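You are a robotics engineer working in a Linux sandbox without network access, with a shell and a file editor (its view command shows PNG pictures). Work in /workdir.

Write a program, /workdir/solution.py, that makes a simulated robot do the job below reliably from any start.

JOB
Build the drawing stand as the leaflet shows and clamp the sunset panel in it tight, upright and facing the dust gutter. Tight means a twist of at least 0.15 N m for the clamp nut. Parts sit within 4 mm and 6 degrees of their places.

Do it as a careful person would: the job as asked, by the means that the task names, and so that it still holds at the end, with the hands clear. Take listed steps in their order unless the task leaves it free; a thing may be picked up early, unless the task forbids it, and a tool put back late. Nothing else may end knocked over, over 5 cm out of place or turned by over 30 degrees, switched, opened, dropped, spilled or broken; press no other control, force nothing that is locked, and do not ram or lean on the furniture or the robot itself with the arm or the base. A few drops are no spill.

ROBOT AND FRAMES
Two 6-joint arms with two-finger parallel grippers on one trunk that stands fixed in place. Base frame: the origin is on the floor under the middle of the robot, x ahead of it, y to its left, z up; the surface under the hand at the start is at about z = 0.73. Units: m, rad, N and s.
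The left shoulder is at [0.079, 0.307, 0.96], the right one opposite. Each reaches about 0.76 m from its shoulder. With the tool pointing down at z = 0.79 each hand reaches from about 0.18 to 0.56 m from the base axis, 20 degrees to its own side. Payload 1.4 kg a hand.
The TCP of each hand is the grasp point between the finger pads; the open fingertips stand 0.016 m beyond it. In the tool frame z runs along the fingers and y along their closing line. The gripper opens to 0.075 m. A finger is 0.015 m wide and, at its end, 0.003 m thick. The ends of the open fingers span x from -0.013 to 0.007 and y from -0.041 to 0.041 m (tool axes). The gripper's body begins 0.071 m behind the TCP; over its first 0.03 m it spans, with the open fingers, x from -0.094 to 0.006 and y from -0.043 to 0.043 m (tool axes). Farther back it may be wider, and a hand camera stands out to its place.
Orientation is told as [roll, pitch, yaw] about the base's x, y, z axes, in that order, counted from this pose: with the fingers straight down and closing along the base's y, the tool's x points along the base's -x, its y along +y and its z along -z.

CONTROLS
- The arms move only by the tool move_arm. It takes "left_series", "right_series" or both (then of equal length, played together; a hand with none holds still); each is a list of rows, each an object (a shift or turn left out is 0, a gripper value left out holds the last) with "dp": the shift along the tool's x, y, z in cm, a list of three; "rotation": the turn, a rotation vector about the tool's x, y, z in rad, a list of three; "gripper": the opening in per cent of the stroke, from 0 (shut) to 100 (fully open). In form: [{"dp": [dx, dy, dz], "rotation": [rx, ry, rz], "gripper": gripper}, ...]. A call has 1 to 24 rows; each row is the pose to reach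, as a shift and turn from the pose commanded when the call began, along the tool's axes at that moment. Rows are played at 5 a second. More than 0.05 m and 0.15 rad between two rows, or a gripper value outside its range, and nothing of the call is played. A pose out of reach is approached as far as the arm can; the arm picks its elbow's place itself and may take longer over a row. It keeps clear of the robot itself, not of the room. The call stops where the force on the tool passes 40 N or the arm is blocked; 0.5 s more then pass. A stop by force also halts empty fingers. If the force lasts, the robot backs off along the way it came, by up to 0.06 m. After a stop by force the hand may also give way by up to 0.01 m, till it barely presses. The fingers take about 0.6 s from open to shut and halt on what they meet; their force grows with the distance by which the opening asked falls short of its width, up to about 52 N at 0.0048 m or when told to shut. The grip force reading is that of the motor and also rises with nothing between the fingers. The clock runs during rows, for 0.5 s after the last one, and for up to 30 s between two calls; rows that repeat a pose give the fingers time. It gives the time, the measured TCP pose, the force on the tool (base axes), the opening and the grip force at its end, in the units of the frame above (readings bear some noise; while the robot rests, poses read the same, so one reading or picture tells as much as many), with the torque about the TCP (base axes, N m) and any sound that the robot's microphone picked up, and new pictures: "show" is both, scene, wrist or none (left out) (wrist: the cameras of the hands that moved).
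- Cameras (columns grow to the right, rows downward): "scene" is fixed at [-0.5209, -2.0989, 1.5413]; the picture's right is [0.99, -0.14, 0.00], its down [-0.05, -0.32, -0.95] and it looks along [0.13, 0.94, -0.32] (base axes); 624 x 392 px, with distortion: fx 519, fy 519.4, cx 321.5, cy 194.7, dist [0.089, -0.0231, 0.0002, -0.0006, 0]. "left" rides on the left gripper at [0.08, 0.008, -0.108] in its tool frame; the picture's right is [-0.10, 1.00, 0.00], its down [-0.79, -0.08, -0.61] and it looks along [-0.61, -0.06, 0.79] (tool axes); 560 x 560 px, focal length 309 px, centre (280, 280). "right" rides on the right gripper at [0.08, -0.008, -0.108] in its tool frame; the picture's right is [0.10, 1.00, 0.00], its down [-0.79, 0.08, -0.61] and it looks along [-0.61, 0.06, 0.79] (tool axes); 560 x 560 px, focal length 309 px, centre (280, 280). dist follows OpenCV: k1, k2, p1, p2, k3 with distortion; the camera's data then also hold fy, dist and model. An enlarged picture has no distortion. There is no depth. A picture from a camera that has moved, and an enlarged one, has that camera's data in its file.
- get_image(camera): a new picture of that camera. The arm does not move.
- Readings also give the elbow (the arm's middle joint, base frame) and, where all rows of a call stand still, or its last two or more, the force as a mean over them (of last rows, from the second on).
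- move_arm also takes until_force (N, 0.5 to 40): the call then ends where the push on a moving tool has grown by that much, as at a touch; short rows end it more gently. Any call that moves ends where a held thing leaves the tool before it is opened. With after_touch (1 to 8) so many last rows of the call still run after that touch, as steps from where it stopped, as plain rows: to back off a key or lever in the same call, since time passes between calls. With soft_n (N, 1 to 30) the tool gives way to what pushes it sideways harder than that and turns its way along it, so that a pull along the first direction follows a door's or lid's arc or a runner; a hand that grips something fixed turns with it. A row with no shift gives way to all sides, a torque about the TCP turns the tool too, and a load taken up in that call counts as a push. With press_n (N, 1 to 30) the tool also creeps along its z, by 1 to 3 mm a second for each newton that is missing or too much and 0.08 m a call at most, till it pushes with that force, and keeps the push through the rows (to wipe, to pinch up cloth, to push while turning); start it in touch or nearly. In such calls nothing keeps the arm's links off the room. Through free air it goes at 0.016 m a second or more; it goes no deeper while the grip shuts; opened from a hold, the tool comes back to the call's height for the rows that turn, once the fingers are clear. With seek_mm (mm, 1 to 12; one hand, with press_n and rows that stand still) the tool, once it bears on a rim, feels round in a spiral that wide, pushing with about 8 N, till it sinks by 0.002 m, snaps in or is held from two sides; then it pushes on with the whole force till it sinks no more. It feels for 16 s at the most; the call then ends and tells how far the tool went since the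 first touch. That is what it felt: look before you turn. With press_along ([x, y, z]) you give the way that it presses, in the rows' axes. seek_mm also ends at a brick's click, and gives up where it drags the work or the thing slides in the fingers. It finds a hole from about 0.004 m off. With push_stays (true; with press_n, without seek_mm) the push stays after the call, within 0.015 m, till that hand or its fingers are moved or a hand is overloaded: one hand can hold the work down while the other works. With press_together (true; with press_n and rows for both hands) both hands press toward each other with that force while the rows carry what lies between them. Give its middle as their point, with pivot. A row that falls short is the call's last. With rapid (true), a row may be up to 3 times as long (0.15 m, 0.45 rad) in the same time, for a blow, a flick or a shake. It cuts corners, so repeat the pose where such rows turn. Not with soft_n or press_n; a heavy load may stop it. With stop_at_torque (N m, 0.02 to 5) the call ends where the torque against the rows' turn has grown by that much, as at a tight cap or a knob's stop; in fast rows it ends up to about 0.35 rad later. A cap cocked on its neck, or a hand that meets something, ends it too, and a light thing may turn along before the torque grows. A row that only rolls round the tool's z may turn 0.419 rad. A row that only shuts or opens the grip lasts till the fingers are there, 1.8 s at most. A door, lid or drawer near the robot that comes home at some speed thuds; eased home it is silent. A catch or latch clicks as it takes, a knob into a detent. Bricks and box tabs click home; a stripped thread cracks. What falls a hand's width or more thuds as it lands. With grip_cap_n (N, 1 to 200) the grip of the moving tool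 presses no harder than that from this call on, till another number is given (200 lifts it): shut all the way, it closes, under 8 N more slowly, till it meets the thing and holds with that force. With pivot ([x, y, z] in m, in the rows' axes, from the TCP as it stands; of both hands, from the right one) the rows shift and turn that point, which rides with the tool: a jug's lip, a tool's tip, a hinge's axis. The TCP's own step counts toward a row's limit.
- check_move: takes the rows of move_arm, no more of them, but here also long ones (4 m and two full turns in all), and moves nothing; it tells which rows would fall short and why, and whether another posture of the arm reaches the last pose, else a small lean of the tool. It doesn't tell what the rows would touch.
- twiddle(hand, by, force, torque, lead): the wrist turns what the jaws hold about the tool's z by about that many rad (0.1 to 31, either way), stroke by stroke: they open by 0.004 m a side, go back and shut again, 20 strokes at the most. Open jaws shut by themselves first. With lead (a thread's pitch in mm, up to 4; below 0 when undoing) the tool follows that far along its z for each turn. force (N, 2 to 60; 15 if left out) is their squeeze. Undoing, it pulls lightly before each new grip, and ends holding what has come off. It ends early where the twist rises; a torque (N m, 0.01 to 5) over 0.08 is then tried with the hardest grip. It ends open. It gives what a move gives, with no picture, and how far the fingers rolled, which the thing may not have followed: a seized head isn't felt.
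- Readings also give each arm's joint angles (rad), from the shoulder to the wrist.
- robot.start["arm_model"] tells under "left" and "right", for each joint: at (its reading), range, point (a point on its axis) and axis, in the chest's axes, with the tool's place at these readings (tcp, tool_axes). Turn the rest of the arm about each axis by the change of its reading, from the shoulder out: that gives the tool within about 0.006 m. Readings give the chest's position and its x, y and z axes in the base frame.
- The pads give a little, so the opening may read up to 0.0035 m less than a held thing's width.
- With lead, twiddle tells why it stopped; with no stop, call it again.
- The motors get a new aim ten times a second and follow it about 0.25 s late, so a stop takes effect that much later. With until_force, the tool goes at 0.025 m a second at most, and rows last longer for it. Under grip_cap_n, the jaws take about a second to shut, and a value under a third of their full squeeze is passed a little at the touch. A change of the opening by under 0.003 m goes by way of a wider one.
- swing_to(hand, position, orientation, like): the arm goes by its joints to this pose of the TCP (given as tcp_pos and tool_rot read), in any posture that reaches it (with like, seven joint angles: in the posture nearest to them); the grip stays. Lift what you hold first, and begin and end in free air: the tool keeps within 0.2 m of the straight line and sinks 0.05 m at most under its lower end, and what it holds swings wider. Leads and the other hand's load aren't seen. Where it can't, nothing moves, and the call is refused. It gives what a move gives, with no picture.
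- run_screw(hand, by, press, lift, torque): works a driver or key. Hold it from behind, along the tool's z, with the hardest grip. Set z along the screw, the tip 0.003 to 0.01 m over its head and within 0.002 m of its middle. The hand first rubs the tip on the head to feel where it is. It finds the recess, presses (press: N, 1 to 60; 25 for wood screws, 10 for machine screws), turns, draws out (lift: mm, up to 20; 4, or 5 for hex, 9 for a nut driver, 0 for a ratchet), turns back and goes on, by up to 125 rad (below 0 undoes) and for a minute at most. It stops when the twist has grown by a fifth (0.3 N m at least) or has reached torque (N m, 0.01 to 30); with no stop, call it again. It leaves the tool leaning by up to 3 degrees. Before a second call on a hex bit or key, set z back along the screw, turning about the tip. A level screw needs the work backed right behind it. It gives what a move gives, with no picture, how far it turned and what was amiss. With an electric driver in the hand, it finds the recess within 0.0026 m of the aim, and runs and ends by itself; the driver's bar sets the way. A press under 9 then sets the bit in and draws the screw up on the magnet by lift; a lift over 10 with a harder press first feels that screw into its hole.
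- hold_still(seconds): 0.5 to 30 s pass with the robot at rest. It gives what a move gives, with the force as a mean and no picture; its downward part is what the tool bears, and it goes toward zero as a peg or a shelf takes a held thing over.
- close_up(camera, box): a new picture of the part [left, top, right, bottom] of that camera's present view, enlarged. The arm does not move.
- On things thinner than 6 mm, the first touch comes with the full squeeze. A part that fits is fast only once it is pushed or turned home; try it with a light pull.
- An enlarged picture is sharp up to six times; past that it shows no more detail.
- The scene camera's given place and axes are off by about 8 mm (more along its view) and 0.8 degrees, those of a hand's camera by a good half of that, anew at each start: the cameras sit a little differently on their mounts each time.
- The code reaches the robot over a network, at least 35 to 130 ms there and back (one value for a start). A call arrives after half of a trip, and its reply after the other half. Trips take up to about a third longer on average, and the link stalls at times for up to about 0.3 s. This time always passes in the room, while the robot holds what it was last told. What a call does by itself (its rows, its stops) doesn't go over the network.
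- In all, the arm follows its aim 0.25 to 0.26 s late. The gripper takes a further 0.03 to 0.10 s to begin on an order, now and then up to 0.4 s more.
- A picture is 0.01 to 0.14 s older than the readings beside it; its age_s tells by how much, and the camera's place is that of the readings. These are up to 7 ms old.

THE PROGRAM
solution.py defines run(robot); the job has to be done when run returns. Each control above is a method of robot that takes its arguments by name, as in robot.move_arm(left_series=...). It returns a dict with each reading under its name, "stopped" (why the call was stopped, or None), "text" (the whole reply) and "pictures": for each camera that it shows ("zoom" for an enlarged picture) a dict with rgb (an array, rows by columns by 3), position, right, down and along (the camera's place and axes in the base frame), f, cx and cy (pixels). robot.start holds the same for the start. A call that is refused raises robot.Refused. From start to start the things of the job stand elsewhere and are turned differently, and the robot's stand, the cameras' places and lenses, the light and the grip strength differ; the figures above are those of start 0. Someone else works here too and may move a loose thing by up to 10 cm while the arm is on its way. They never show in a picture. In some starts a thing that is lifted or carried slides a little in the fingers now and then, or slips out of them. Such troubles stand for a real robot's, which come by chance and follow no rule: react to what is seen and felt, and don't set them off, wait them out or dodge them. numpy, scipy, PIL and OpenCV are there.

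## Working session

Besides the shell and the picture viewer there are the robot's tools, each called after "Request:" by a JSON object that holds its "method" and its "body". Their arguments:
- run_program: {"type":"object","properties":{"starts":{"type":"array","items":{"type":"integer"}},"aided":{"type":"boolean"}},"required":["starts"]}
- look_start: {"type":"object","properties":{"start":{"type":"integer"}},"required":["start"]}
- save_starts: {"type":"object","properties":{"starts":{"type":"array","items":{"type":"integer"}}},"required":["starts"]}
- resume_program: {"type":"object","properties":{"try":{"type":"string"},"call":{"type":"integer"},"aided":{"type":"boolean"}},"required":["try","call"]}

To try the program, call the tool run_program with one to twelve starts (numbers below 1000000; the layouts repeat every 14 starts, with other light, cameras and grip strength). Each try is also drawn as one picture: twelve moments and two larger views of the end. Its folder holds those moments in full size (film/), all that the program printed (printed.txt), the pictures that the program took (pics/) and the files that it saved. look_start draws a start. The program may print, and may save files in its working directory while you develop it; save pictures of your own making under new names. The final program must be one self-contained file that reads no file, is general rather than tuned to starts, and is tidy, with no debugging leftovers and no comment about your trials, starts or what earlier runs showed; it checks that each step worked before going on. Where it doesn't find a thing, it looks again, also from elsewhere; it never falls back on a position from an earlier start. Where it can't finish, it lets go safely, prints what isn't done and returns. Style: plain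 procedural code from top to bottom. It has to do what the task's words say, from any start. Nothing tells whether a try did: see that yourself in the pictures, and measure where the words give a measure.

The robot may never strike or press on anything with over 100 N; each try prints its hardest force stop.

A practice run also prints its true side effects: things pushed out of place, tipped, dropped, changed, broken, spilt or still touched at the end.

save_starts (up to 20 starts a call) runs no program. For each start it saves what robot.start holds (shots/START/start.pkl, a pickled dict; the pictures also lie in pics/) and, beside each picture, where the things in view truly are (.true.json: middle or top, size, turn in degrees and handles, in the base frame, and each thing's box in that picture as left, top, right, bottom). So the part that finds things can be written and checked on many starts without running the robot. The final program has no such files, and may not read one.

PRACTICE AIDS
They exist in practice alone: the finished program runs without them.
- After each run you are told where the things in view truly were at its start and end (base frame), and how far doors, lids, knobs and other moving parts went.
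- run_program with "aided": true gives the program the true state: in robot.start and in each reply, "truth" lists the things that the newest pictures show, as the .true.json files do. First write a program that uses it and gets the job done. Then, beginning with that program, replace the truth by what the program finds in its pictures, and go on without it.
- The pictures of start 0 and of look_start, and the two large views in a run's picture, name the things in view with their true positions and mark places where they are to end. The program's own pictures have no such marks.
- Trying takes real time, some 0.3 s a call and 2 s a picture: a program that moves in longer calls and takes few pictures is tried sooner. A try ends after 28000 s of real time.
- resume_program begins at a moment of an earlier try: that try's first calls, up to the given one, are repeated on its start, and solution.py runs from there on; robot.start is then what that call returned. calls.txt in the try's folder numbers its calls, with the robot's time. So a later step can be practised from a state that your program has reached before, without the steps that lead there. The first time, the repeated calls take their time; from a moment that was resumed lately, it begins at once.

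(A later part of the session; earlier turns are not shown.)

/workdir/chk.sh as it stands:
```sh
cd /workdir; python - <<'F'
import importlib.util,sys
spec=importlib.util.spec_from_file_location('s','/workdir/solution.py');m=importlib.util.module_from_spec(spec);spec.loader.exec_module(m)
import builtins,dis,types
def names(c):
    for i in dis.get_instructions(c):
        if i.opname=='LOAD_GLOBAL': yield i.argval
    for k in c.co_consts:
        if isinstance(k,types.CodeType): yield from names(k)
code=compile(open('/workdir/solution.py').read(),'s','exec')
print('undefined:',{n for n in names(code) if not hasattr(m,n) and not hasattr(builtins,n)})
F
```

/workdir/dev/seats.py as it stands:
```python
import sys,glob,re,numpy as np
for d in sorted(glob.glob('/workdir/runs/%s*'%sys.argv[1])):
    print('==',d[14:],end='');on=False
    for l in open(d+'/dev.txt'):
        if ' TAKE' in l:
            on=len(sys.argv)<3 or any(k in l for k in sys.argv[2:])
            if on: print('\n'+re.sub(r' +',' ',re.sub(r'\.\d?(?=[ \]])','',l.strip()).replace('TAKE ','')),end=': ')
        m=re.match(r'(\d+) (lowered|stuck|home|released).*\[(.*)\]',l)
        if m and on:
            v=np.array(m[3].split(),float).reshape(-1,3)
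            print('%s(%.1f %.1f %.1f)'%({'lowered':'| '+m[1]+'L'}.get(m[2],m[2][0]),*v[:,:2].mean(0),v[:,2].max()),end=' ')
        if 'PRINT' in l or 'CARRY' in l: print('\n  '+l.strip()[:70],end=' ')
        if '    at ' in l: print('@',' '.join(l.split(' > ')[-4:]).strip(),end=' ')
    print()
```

```bash
cd /workdir && ./chk.sh; cat mk.sh; wc -l src/*
```

```text
undefined: set()
#!/bin/bash
# mk.sh            -> final solution;  mk.sh exp.py -> with the dev harness and that experiment
cd /workdir; export LC_ALL=C
if [ -z "$1" ]; then cat src/[pq][0-9]*.py > solution.py; else cat src/[pq][0-9]*.py dev/harness.py "$1" > solution.py; fi
python -c "import ast;ast.parse(open('/workdir/solution.py').read())"
   190 src/p1_frames.py
   148 src/p2_models.py
   142 src/p3_filter.py
   204 src/p4_edges.py
   333 src/p5_motion.py
   125 src/p6_look.py
   295 src/p6z_find.py
   311 src/p7_grasp.py
   156 src/p8_build.py
   288 src/p9_fit.py
    70 src/q1_nut.py
    59 src/q2_job.py
  2321 total
```

```bash
cd /workdir && ./mk.sh dev/e1.py && cat src/q2_job.py src/q1_nut.py && cat dev/e1.py
```

```text
# ---------------------------------------------------------------- the job

MOST_MOVES, MOST_TROUBLES = 80, 16


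def loose_parts(w):
    """The parts that are not known to sit in their seats, in the leaflet's order."""
    return [w.things[name] for name in JOINTS if not w.things[name].sits]


def next_move(w):
    """Do the next thing that the job needs."""
    loose = loose_parts(w)
    if any(thing.carrier is None and thing.trust <= 0 for thing in w.things.values()):
        survey(w)
    elif loose and not is_hand(loose[0].carrier) and seems_seated(w, loose[0]):
        check_seat(w, loose[0])
    elif len(loose) == len(JOINTS) and not on_site(w):
        place_base(w)
    elif loose:
        add_part(w, loose[0])
    else:
        tighten(w)


def empty_hands(w):
    for hand in w.hands:
        if held_by(w, hand):
            put_aside(w, held_by(w, hand))
        elif hand.width < 0.003:
            set_grip(w, hand, 0.01)


def attempt(step, w, *arguments):
    """Do a step and tell whether it went well."""
    try:
        step(w, *arguments)
    except (Failed, w.robot.Refused, np.linalg.LinAlgError) as trouble:
        print("Trouble:", trouble)
        return False
    return True


def run(robot):
    w, troubles = new_world(robot), 0
    for _ in range(MOST_MOVES):
        if w.nut_twist >= TIGHT or troubles >= MOST_TROUBLES:
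            break
        if not attempt(next_move, w):
            troubles += 1
            if w.things["base"].trust > 0 and not is_hand(w.things["panel"].carrier):
                attempt(empty_hands, w)
            troubles += 0 if attempt(survey, w) else 3
    attempt(empty_hands, w)
    for hand in w.hands:
        attempt(park, w, hand)
    if w.nut_twist >= TIGHT:
        print(f"The stand is built and the panel is clamped; the nut took {w.nut_twist:.2f} N m.")
    else:
        print("Not done:", *(f"the {part.name} is not in its place;" for part in loose_parts(w)), "the nut is not tight.")# ---------------------------------------------------------------- tightening the nut

NUT_HOME = shift(z=0.032)
THREAD_LEAD = 0.001 / (2 * PI)
ROLL = 1.6
TIGHT = 0.33


def nut_height(w):
    return (w.things["nut"].pose - NUT_HOME)[2, 3]


def nut_grips(hand, foot, rolls):
    """Tool poses that pinch the nut from above and follow it down its thread as they roll."""
    outward = math.atan2(*(foot - hand.shoulder[:3, 3])[1::-1])
    return frame(foot) @ shift(z=0.0195 - THREAD_LEAD * (ROLL - rolls)) @ turn(Z, outward + rolls) @ DOWN @ shift(-0.001)


def twist_felt(w, hand):
    """The twist on the nut by the lesser of two signs: how far the wrist's roll lags its aim, and the torque reading."""
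    lag = (aimed_joints(hand) - hand.joints)[5]
    return min(9.7 * (lag - 0.006), w.reading[hand.name + "_moment"][2] + 0.05)


def turn_nut(w, hand, foot):
    """Turn the pinched nut through one stroke, in shorter steps as it comes home. Gives the twist at the end."""
    roll, felt, near = ROLL, 0.0, nut_height(w) < 0.0016
    while roll > -ROLL and felt < TIGHT:
        step = min(0.12 if felt > 0.14 else 0.32 if near else 0.8, roll + ROLL + 0.001)
        rolls = np.linspace(roll, roll - step, 7)[1:]
        stopped = play(w, [(hand, bearing(hand, nut_grips(hand, foot, rolls), np.zeros(3), 1))])
        roll, felt = roll - step, twist_felt(w, hand)
        if stopped:
            break
    if felt > 0.14:
        ease = (aimed_joints(hand) - hand.joints)[5] + 0.06 * felt
        play(w, [(hand, aimed_joints(hand) - np.outer([0.5, 1], ease * np.eye(6)[5]))])
    return felt


def tighten(w):
    """Screw the nut down, stroke by stroke, until it is home and takes about twice the twist that the job asks."""
    nut, rail, rolls = w.things["nut"], w.things["rail"], np.linspace(-ROLL, ROLL, 9)
    hand = max(w.hands, key=lambda hand: reach(hand, nut_grips(hand, place_of(nut)[:3, 3], rolls))[2].min())
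    park(w, other_hand(w, hand))
    travel(w, hand, postures_for(hand, shift(z=0.018) @ nut_grips(hand, place_of(nut)[:3, 3], rolls[-1])), 0.04)
    for _ in range(24):
        add_doubt(w, nut, [0.0001, 0.0001, 0.0005, 0.001, 0.001, 0.001])
        add_doubt(w, w.things["base"], 0.3 * NUDGED)
        look(w, hand, nut, w.things["clamp"])
        if nut.trust < 0:
            note_fall(w, nut)
            raise Failed("the nut is not on its stud")
        foot = place_of(nut)[:3, 3]
        glide(w, hand, nut_grips(hand, foot, rolls[-1]), 0.008, True)
        set_grip(w, hand, 0)
        gripped = abs(hand.width - 0.0255) < 0.003
        felt = turn_nut(w, hand, foot) if gripped else 0.0
        set_grip(w, hand, 0.04)
        if felt >= TIGHT or not gripped:
            break
        nut.pose = shift(z=-np.clip(nut_height(w), 0, 2 * ROLL * THREAD_LEAD)) @ nut.pose
        back = postures_for(hand, nut_grips(hand, foot, rolls))
        go_through(w, hand, back[back[:, 5] < hand.joints[5]], 0.045)
    glide(w, hand, shift(z=0.018) @ tool_pose(hand), 0.01)
    if felt < TIGHT or nut_height(w) > 0.0025:
        raise Failed("the nut does not come home tight")
    w.nut_twist = felt


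def experiment(robot): real_run(Proxy(robot))
```

Request:
{"method": "run_program", "body": {"starts": [55,56,59,61]}}

```text
start 55: the program ran to its end; ended at 1019 s after 550 calls; force stops 0; side effects: none; picture: runs/054_start55/film.png
truly, at the start (base frame, m): stand base middle [0.525, 0.053, 0.761], turned 3.0 degrees; stand post middle [0.483, -0.192, 0.748], turned -179.0 degrees; stand post middle [0.539, -0.191, 0.748], turned -179.0 degrees; head rail middle [0.604, -0.332, 0.761], turned -81.0 degrees; grooved ledge middle [0.346, 0.259, 0.742], turned -126.0 degrees; dust gutter middle [0.484, 0.337, 0.749], turned 105.0 degrees; sunset panel middle [0.674, -0.138, 0.829], turned -89.0 degrees; panel clamp middle [0.673, 0.201, 0.75], turned 101.0 degrees; clamp nut middle [0.334, -0.026, 0.737], turned -49.0 degrees; press nut middle [0.485, 0.5, 0.737], turned -90.0 degrees; press nut middle [0.485, 0.57, 0.737], turned -90.0 degrees; rammer middle [0.552, 0.483, 0.756], turned -90.0 degrees; rammer middle [0.552, 0.535, 0.756], turned -90.0 degrees; rammer middle [0.552, 0.587, 0.756], turned -90.0 degrees; rammer holder middle [0.575, 0.535, 0.74], turned -90.0 degrees; rammer middle [0.598, 0.509, 0.756], turned -90.0 degrees
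truly, at the end (base frame, m): stand base middle [0.328, -0.1, 0.752], turned -88.0 degrees; stand post middle [0.371, -0.168, 0.835], turned -89.0 degrees; stand post middle [0.365, -0.028, 0.835], turned -89.0 degrees; head rail middle [0.368, -0.098, 0.933], turned -88.0 degrees; grooved ledge middle [0.34, -0.099, 0.772], turned -88.0 degrees; dust gutter middle [0.293, -0.102, 0.765], turned 92.0 degrees; sunset panel middle [0.35, -0.097, 0.85], turned -88.0 degrees; panel clamp middle [0.36, -0.098, 0.931], turned -88.0 degrees; clamp nut middle [0.368, -0.098, 0.949], turned -76.0 degrees; rammer middle [0.552, 0.535, 0.756], turned -90.0 degrees
The stand is built and the panel is clamped; the nut took 0.41 N m.

start 56: the program ran to its end; ended at 1037 s after 540 calls; force stops 0; side effects: none; picture: runs/054_start56/film.png
truly, at the start (base frame, m): stand base middle [0.411, 0.019, 0.759], turned -160.0 degrees; stand post middle [0.467, -0.275, 0.748], turned -180.0 degrees; stand post middle [0.523, -0.275, 0.748], turned -180.0 degrees; head rail middle [0.579, -0.275, 0.762], turned -90.0 degrees; grooved ledge middle [0.409, 0.205, 0.749], turned -175.0 degrees; dust gutter middle [0.545, 0.235, 0.749], turned -90.0 degrees; sunset panel middle [0.659, -0.225, 0.829], turned -90.0 degrees; panel clamp middle [0.672, 0.112, 0.75], turned 14.0 degrees; clamp nut middle [0.592, -0.465, 0.737], turned 171.0 degrees; press nut middle [0.485, 0.4, 0.737], turned -90.0 degrees; press nut middle [0.485, 0.47, 0.737], turned -90.0 degrees; rammer middle [0.552, 0.435, 0.756], turned -90.0 degrees; rammer middle [0.552, 0.383, 0.756], turned -90.0 degrees; rammer middle [0.552, 0.487, 0.756], turned -90.0 degrees; rammer holder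 middle [0.575, 0.435, 0.74], turned -90.0 degrees; rammer middle [0.598, 0.409, 0.756], turned -90.0 degrees
truly, at the end (base frame, m): stand base middle [0.328, -0.101, 0.752], turned -90.0 degrees; stand post middle [0.367, -0.172, 0.835], turned -91.0 degrees; stand post middle [0.368, -0.031, 0.835], turned -92.0 degrees; head rail middle [0.367, -0.102, 0.934], turned -91.0 degrees; grooved ledge middle [0.34, -0.102, 0.772], turned -91.0 degrees; dust gutter middle [0.292, -0.1, 0.765], turned -90.0 degrees; sunset panel middle [0.35, -0.103, 0.85], turned -91.0 degrees; panel clamp middle [0.359, -0.101, 0.931], turned -91.0 degrees; clamp nut middle [0.367, -0.102, 0.949], turned -166.0 degrees; press nut middle [0.485, 0.4, 0.737], turned -90.0 degrees; press nut middle [0.485, 0.47, 0.737], turned -90.0 degrees; rammer middle [0.552, 0.383, 0.756], turned -90.0 degrees; rammer middle [0.552, 0.435, 0.756], turned -90.0 degrees; rammer middle [0.552, 0.487, 0.756], turned -90.0 degrees; rammer middle [0.598, 0.409, 0.756], turned -90.0 degrees
Trouble: the gutter did not stay in its seat
The stand is built and the panel is clamped; the nut took 0.36 N m.

start 59: the program ran to its end; ended at 1168 s after 625 calls; force stops 0; side effects: none; picture: runs/054_start59/film.png
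truly, at the start (base frame, m): stand base middle [0.423, 0.033, 0.76], turned 3.0 degrees; stand post middle [0.467, -0.175, 0.748], turned -180.0 degrees; stand post middle [0.523, -0.175, 0.748], turned -180.0 degrees; head rail middle [0.579, -0.175, 0.762], turned -90.0 degrees; grooved ledge middle [0.529, 0.35, 0.751], turned -102.0 degrees; dust gutter middle [0.258, 0.29, 0.74], turned -87.0 degrees; sunset panel middle [0.659, -0.125, 0.829], turned -90.0 degrees; panel clamp middle [0.643, 0.346, 0.75], turned -143.0 degrees; clamp nut middle [0.288, -0.126, 0.737], turned -16.0 degrees; press nut middle [0.485, 0.5, 0.737], turned -90.0 degrees; press nut middle [0.485, 0.57, 0.737], turned -90.0 degrees; rammer middle [0.552, 0.483, 0.756], turned -90.0 degrees; rammer middle [0.552, 0.535, 0.756], turned -90.0 degrees; rammer middle [0.552, 0.587, 0.756], turned -90.0 degrees; rammer holder middle [0.575, 0.535, 0.74], turned -90.0 degrees; rammer middle [0.598, 0.509, 0.756], turned -90.0 degrees
truly, at the end (base frame, m): stand base middle [0.322, -0.102, 0.752], turned -89.0 degrees; stand post middle [0.363, -0.171, 0.835], turned -90.0 degrees; stand post middle [0.36, -0.031, 0.835], turned 90.0 degrees; head rail middle [0.362, -0.1, 0.934], turned -89.0 degrees; grooved ledge middle [0.334, -0.101, 0.772], turned -89.0 degrees; dust gutter middle [0.286, -0.103, 0.765], turned -89.0 degrees; sunset panel middle [0.344, -0.1, 0.85], turned -89.0 degrees; panel clamp middle [0.354, -0.1, 0.931], turned -88.0 degrees; clamp nut middle [0.362, -0.1, 0.949], turned 118.0 degrees; press nut middle [0.485, 0.5, 0.737], turned -90.0 degrees; rammer middle [0.552, 0.483, 0.756], turned -90.0 degrees; press nut middle [0.485, 0.57, 0.737], turned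 -90.0 degrees; rammer middle [0.552, 0.535, 0.756], turned -90.0 degrees
Trouble: the post 1 slipped out of the fingers
The stand is built and the panel is clamped; the nut took 0.40 N m.

start 61: the program ran to its end; ended at 1006 s after 553 calls; force stops 0; side effects: none; picture: runs/054_start61/film.png
truly, at the start (base frame, m): stand base middle [0.376, -0.084, 0.76], turned 179.0 degrees; stand post middle [0.417, -0.325, 0.748], turned -180.0 degrees; stand post middle [0.473, -0.325, 0.748], turned -180.0 degrees; head rail middle [0.262, -0.266, 0.753], turned -132.0 degrees; grooved ledge middle [0.353, 0.112, 0.748], turned -132.0 degrees; dust gutter middle [0.495, 0.185, 0.749], turned -90.0 degrees; sunset panel middle [0.609, -0.275, 0.829], turned -90.0 degrees; panel clamp middle [0.579, 0.082, 0.75], turned -58.0 degrees; clamp nut middle [0.536, -0.441, 0.746], turned -33.0 degrees; press nut middle [0.435, 0.35, 0.737], turned -90.0 degrees; press nut middle [0.435, 0.42, 0.737], turned -90.0 degrees; rammer middle [0.502, 0.385, 0.756], turned -90.0 degrees; rammer middle [0.502, 0.333, 0.756], turned -90.0 degrees; rammer middle [0.502, 0.437, 0.756], turned -90.0 degrees; rammer holder middle [0.525, 0.385, 0.74], turned -90.0 degrees; rammer middle [0.548, 0.359, 0.756], turned -90.0 degrees
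truly, at the end (base frame, m): stand base middle [0.311, -0.093, 0.752], turned -93.0 degrees; stand post middle [0.355, -0.026, 0.835], turned -94.0 degrees; stand post middle [0.347, -0.166, 0.835], turned -94.0 degrees; head rail middle [0.351, -0.095, 0.934], turned 86.0 degrees; grooved ledge middle [0.323, -0.094, 0.772], turned -94.0 degrees; sunset panel middle [0.333, -0.096, 0.85], turned -94.0 degrees; panel clamp middle [0.343, -0.095, 0.931], turned -94.0 degrees; clamp nut middle [0.351, -0.095, 0.949], turned -49.0 degrees; press nut middle [0.435, 0.35, 0.737], turned -90.0 degrees; press nut middle [0.435, 0.42, 0.737], turned -90.0 degrees; rammer middle [0.502, 0.385, 0.756], turned -90.0 degrees; rammer middle [0.502, 0.333, 0.756], turned -90.0 degrees; rammer middle [0.502, 0.437, 0.756], turned -90.0 degrees; rammer middle [0.548, 0.359, 0.756], turned -90.0 degrees; rammer holder middle [0.525, 0.385, 0.74], turned -90.0 degrees; rammer middle [0.548, 0.411, 0.756], turned -90.0 degrees
Trouble: the rail slipped out of the fingers
The stand is built and the panel is clamped; the nut took 0.42 N m.
```

```bash
cd /workdir && OMP_NUM_THREADS=1 python dev/seats.py 054
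```

```text
== 054_start55
26 nut left [ 0 -0 19 0 -0 1832] skew 0.00 cost 21 [320 90 730]: 
  42 CARRY [523.9  52.  739.3] [350.1 -40.  735.2] cost 5.4 
  60 CARRY [344.6 -38.3 736.9] [ 325. -100.  730.] cost 2.5 
81 post 1 right [ 0 8 -71 -1702 1702 793] skew 0.00 cost 0 True: | 108L(0.0 -0.8 15.5) h(-0.1 -0.6 1.1) r(0.0 0.0 0.0) 
120 post 2 right [ 0 8 52 -681 -681 -1461] skew 0.00 cost 0 True: | 140L(0.9 -0.7 15.2) h(0.4 -0.4 0.7) r(0.0 0.0 -0.0) 
151 ledge left [ -31 0 21 0 -174 0 ] skew 0.15 cost 5 True: | 173L(0.9 -0.8 10.0) h(-0.2 0.0 0.4) r(0.0 0.0 -0.0) 
182 gutter left [-0 0 23 0 -0 0] skew 0.00 cost 0 True: r(0.0 0.0 -0.0) 
216 rail right [ 0 -0 20 137 -0 3138] skew 0.15 cost 1 True: | 241L(-0.4 -1.2 14.9) h(1.0 -1.8 1.2) r(0.0 0.0 -0.0) 
251 panel left [ -90 0 72 0 -1309 0 ] skew 0.40 cost 2 True: | 280L(-2.1 0.9 12.1) h(-0.6 -0.2 0.6) r(0.0 0.0 0.0) 
323 clamp left [ 0 3 21 -546 -546 -1500] skew 0.00 cost 2 [495 90 739]: 
338 clamp left [ -3 0 20 0 -523 0 ] skew 0.00 cost 0 True: | 370L(-2.9 0.2 18.2) h(-1.1 -0.5 0.9) r(0.0 0.0 0.0) 
380 nut right [ 1 0 18 -22 173 261] skew 0.00 cost 0 True: | 401L(1.5 -0.4 4.7) h(0.2 -0.1 0.3) r(0.0 0.0 -0.0) 
  550 PRINT The stand is built and the panel is clamped; the nut took 0. 
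== 054_start56
  26 CARRY [410.6  18.4 738.8] [ 325. -100.  730.] cost 2.0 
43 post 1 right [ 0 9 70 -748 -748 -1438 ] skew 0.00 cost 1 True: | 72L(0.8 0.8 15.2) h(-0.1 0.1 1.1) r(0.0 0.0 0.0) 
83 post 2 right [ 0 8 -71 -1702 1702 793] skew 0.00 cost 0 True: | 103L(0.0 -0.6 15.5) h(0.2 0.8 0.6) r(0.0 0.0 -0.0) 
115 ledge left [ 0 -0 22 0 -0 3141] skew 0.00 cost 5 [320 180 730]: 
131 ledge left [ -31 0 21 0 -174 0 ] skew 0.00 cost 4 True: | 154L(0.5 0.1 8.6) h(-0.3 0.2 0.2) r(0.0 0.0 0.0) 
163 gutter left [ -1 0 22 0 -174 0 ] skew 0.00 cost 0 True: r(-0.3 -0.7 2.5) 
  204 PRINT Trouble: the gutter did not stay in its seat @ next_move next_move check_seat check_seat r(0.0 0.0 0.0) 
236 rail right [ -1 0 19 -410 0 3114] skew 0.15 cost 0 True: | 255L(1.9 -1.4 15.7) h(1.6 -0.8 1.4) r(0.0 0.0 -0.0) 
265 panel right [ 86 0 59 0 1047 0 ] skew 0.50 cost 2 True: | 293L(2.0 2.3 14.7) s(3.3 4.5 33.6) | 306L(2.6 1.3 11.7) h(1.2 0.2 -1.3) r(0.0 0.0 0.0) 
320 clamp left [ -4 0 18 0 -872 0 ] skew 0.00 cost 0 True: | 349L(-3.0 -0.6 17.2) h(-0.4 -0.9 0.4) r(0.0 0.0 0.0) 
359 nut right [ 1 -1 20 91 158 -1044] skew 0.00 cost 0 True: | 382L(-0.8 -1.9 3.1) h(0.0 -0.1 0.2) r(0.0 0.0 0.0) 
  540 PRINT The stand is built and the panel is clamped; the nut took 0. 
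== 054_start59
26 nut right [ 0 0 19 -0 -0 -2618] skew 0.00 cost 21 [ 285 -270 730]: 
  40 CARRY [423.7  33.2 739.1] [ 325. -100.  730.] cost 3.2 
58 post 1 right [ 0 8 -71 -1702 1702 793] skew 0.00 cost 0 True: 
  68 PRINT Trouble: the post 1 slipped out of the fingers @ withdraw go_through play check_holds 
96 post 1 right [ 0 10 -85 -1209 1209 1209] skew 0.15 cost 4 True: | 127L(0.2 -0.2 15.5) h(0.1 0.2 0.9) r(0.0 0.0 -0.0) 
139 post 2 right [ 0 8 -71 -1702 1702 793] skew 0.00 cost 0 True: | 164L(0.9 -0.5 15.6) h(0.3 -0.2 0.5) r(0.0 0.0 -0.0) 
176 ledge left [ -31 0 21 0 -174 0 ] skew 0.00 cost 4 True: | 212L(0.8 0.5 8.7) h(-0.3 0.2 0.5) r(0.0 0.0 0.0) 
221 gutter left [-0 0 23 0 -0 0] skew 0.00 cost 0 True: r(0.0 0.0 0.0) 
268 rail right [ 0 -0 20 137 -0 3138] skew 0.15 cost 1 True: | 292L(0.1 0.4 14.3) h(-1.0 0.6 0.3) r(0.0 0.0 -0.0) 
302 panel left [ -90 0 72 0 -1309 0 ] skew 0.30 cost 1 True: | 332L(-1.7 0.2 11.8) h(-0.8 0.1 -0.1) r(0.0 0.0 0.0) 
346 clamp left [ 3 -0 20 813 -0 3034] skew 0.00 cost 2 [390 90 730]: 
362 clamp right [ 1 -0 20 410 -0 3114] skew 0.00 cost 0 True: | 383L(0.2 -0.7 20.0) h(1.1 -0.3 -0.1) r(0.0 0.0 0.0) 
394 nut right [ -0 -1 18 91 -158 1044] skew 0.00 cost 0 True: | 415L(0.5 -1.1 5.0) h(-0.2 -0.6 0.4) r(0.0 0.0 0.0) 
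  625 PRINT The stand is built and the panel is clamped; the nut took 0. 
== 054_start61
26 ledge left [-0 0 22 0 -0 0] skew 0.00 cost 21 [285 180 730]: 
41 rail right [ -20 0 20 -137 0 3138] skew 0.00 cost 21 [ 285 -315 730]: 
  52 PRINT Trouble: the rail slipped out of the fingers @ travel go_through play check_holds 
  80 CARRY [376.7 -83.9 739.1] [ 313.5 -100.   730. ] cost 2.4 
97 post 1 right [ 0 8 -71 -1702 1702 793] skew 0.00 cost 0 True: | 121L(-0.3 -1.3 14.7) h(-0.4 -0.6 1.5) r(0.0 0.0 -0.0) 
132 post 2 right [ 0 8 71 -681 -681 -1461] skew 0.00 cost 1 True: | 155L(0.7 0.4 15.6) h(0.5 -0.2 0.8) r(0.0 0.0 -0.0) 
167 ledge right [ 31 -0 21 273 -0 3129] skew 0.00 cost 4 True: | 189L(0.1 0.4 11.0) h(0.2 -0.3 0.5) r(0.0 0.0 0.0) 
199 gutter left [ 0 0 23 0 87 0 ] skew 0.00 cost 0 True: r(0.0 0.0 0.0) 
232 rail right [ 2 0 19 0 436 0 ] skew 0.00 cost 0 True: | 258L(2.2 -0.7 15.1) h(1.8 0.7 1.3) r(0.0 0.0 0.0) 
268 panel right [ 87 -0 57 1801 -0 2573] skew 0.45 cost 1 True: | 301L(1.6 -0.7 13.5) h(1.2 -0.3 -0.4) r(0.0 0.0 -0.0) 
316 clamp left [ -3 0 20 0 -523 0 ] skew 0.00 cost 0 True: | 343L(-2.3 -0.9 18.4) h(-0.3 -0.3 0.7) r(0.0 0.0 0.0) 
384 nut right [ 0 -0 19 22 85 -523] skew 0.00 cost 0 True: | 404L(1.4 -0.3 3.5) h(0.1 0.0 0.4) r(0.0 0.0 0.0) 
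  553 PRINT The stand is built and the panel is clamped; the nut took 0. 
```

View /workdir/runs/054_start61/film.png

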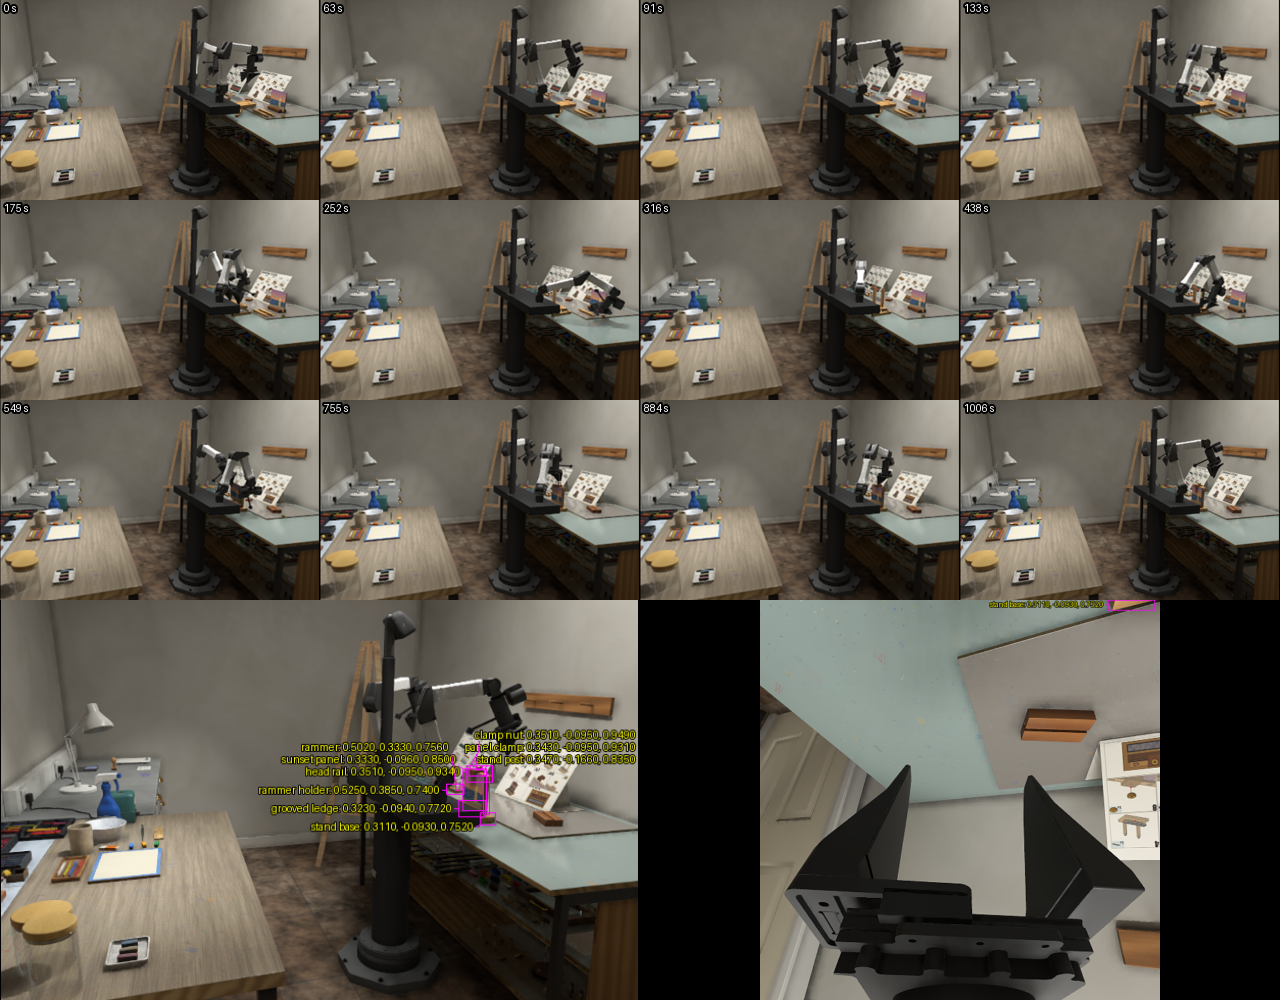

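```bash
cd /workdir && ls runs/054_start61/pics | grep png | tail -60 | tr '\n' ' '; sed -n 1,30p dev/ov.py
```

```text
338_zoom.png 352_right.png 353_zoom.png 356_right.png 357_zoom.png 361_left.png 363_left.png 367_left.png 370_left.png 373_left.png 374_zoom.png 377_left.png 378_zoom.png 380_left.png 381_zoom.png 383_left.png 384_zoom.png 391_left.png 392_zoom.png 399_left.png 401_left.png 403_left.png 405_left.png 407_left.png 409_left.png 412_right.png 414_right.png 417_right.png 419_right.png 421_right.png 423_right.png 424_left.png 425_zoom.png 427_left.png 428_zoom.png 430_right.png 432_right.png 436_right.png 439_right.png 442_right.png 443_zoom.png 447_right.png 448_zoom.png 452_right.png 453_zoom.png 456_right.png 457_zoom.png 462_right.png 471_right.png 480_right.png 490_right.png 499_right.png 509_right.png 518_right.png 527_right.png 537_right.png 546_right.png 562_right.png 577_right.png 594_right.png # ov.py RUN n1 n2 ... [-c cols] [-s size] [-raw]: overlays of pictures
from common import *
from PIL import Image
exec(open('/workdir/dev/harness.py').read().split('def overlay')[1].split('def dump')[0].join(['def overlay','']))
def load(run,n,after=True):
    d=glob.glob('/workdir/runs/%s*'%run)[0]
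    b,a,h,p=pickle.load(open(d+'/ov/%03d.pkl'%n,'rb'));w=SimpleNamespace(**pickle.loads(a if after else b))
    for t in w.things.values():
        t.shape=SHAPES[t.name];vars(t).setdefault('fell',t.trust<-.4)
        if not hasattr(t,'moves'): t.moves=[SimpleNamespace(hand=w.hands[n=='right'],grip=g,seat=None) for n,g in getattr(t,'grips_tried',[])]
    w.robot=SimpleNamespace(start={'pictures':{k:dict(f=309,cx=280,cy=280,rgb=np.zeros((560,560,3))) for k in('left','right')}})
    fs=[f for f in glob.glob(d+'/pics/*.json') if np.allclose(json.load(open(f)).get('position',0),p['position'],atol=2e-4) and abs(json.load(open(f))['f']-p['f'])<.2]
    p['rgb']=np.array(Image.open([f for f in sorted(fs) if np.array(Image.open(f.replace('.json','.png')).convert('RGB'))[::40,::40].sum()==p.get('sum')][0].replace('.json','.png')).convert('RGB'))
    return w,new_view(w,w.hands[h=='right'],p)
if __name__=='__main__':
    a=sys.argv[2:];o={'-c':2,'-s':800}
    raw='-raw' in a
    if raw:a.remove('-raw')
    for k in o:
        if k in a: i=a.index(k);o[k]=int(a[i+1]);del a[i:i+2]
    ims=[]
    for n in a:
        w,v=load(sys.argv[1],int(n));im=cv2.resize(v.picture['rgb'],None,fx=2,fy=2,interpolation=cv2.INTER_CUBIC) if raw else overlay(w,v)
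        cv2.putText(im,n,(10,40),0,1.3,(255,0,0),3);ims.append(im)
    mont(ims,o['-c'],'/workdir/tmp/a.png',o['-s'])
```

```bash
cd /workdir && python -c "
from PIL import Image
fs=['412_right','424_left','427_left','594_right']
im=Image.new('RGB',(1120,1120))
for i,f in enumerate(fs): im.paste(Image.open('runs/054_start61/pics/%s.png'%f).convert('RGB'),((i%2)*560,(i//2)*560))
im.save('tmp/a.png')"
```

```text
(no output)
```

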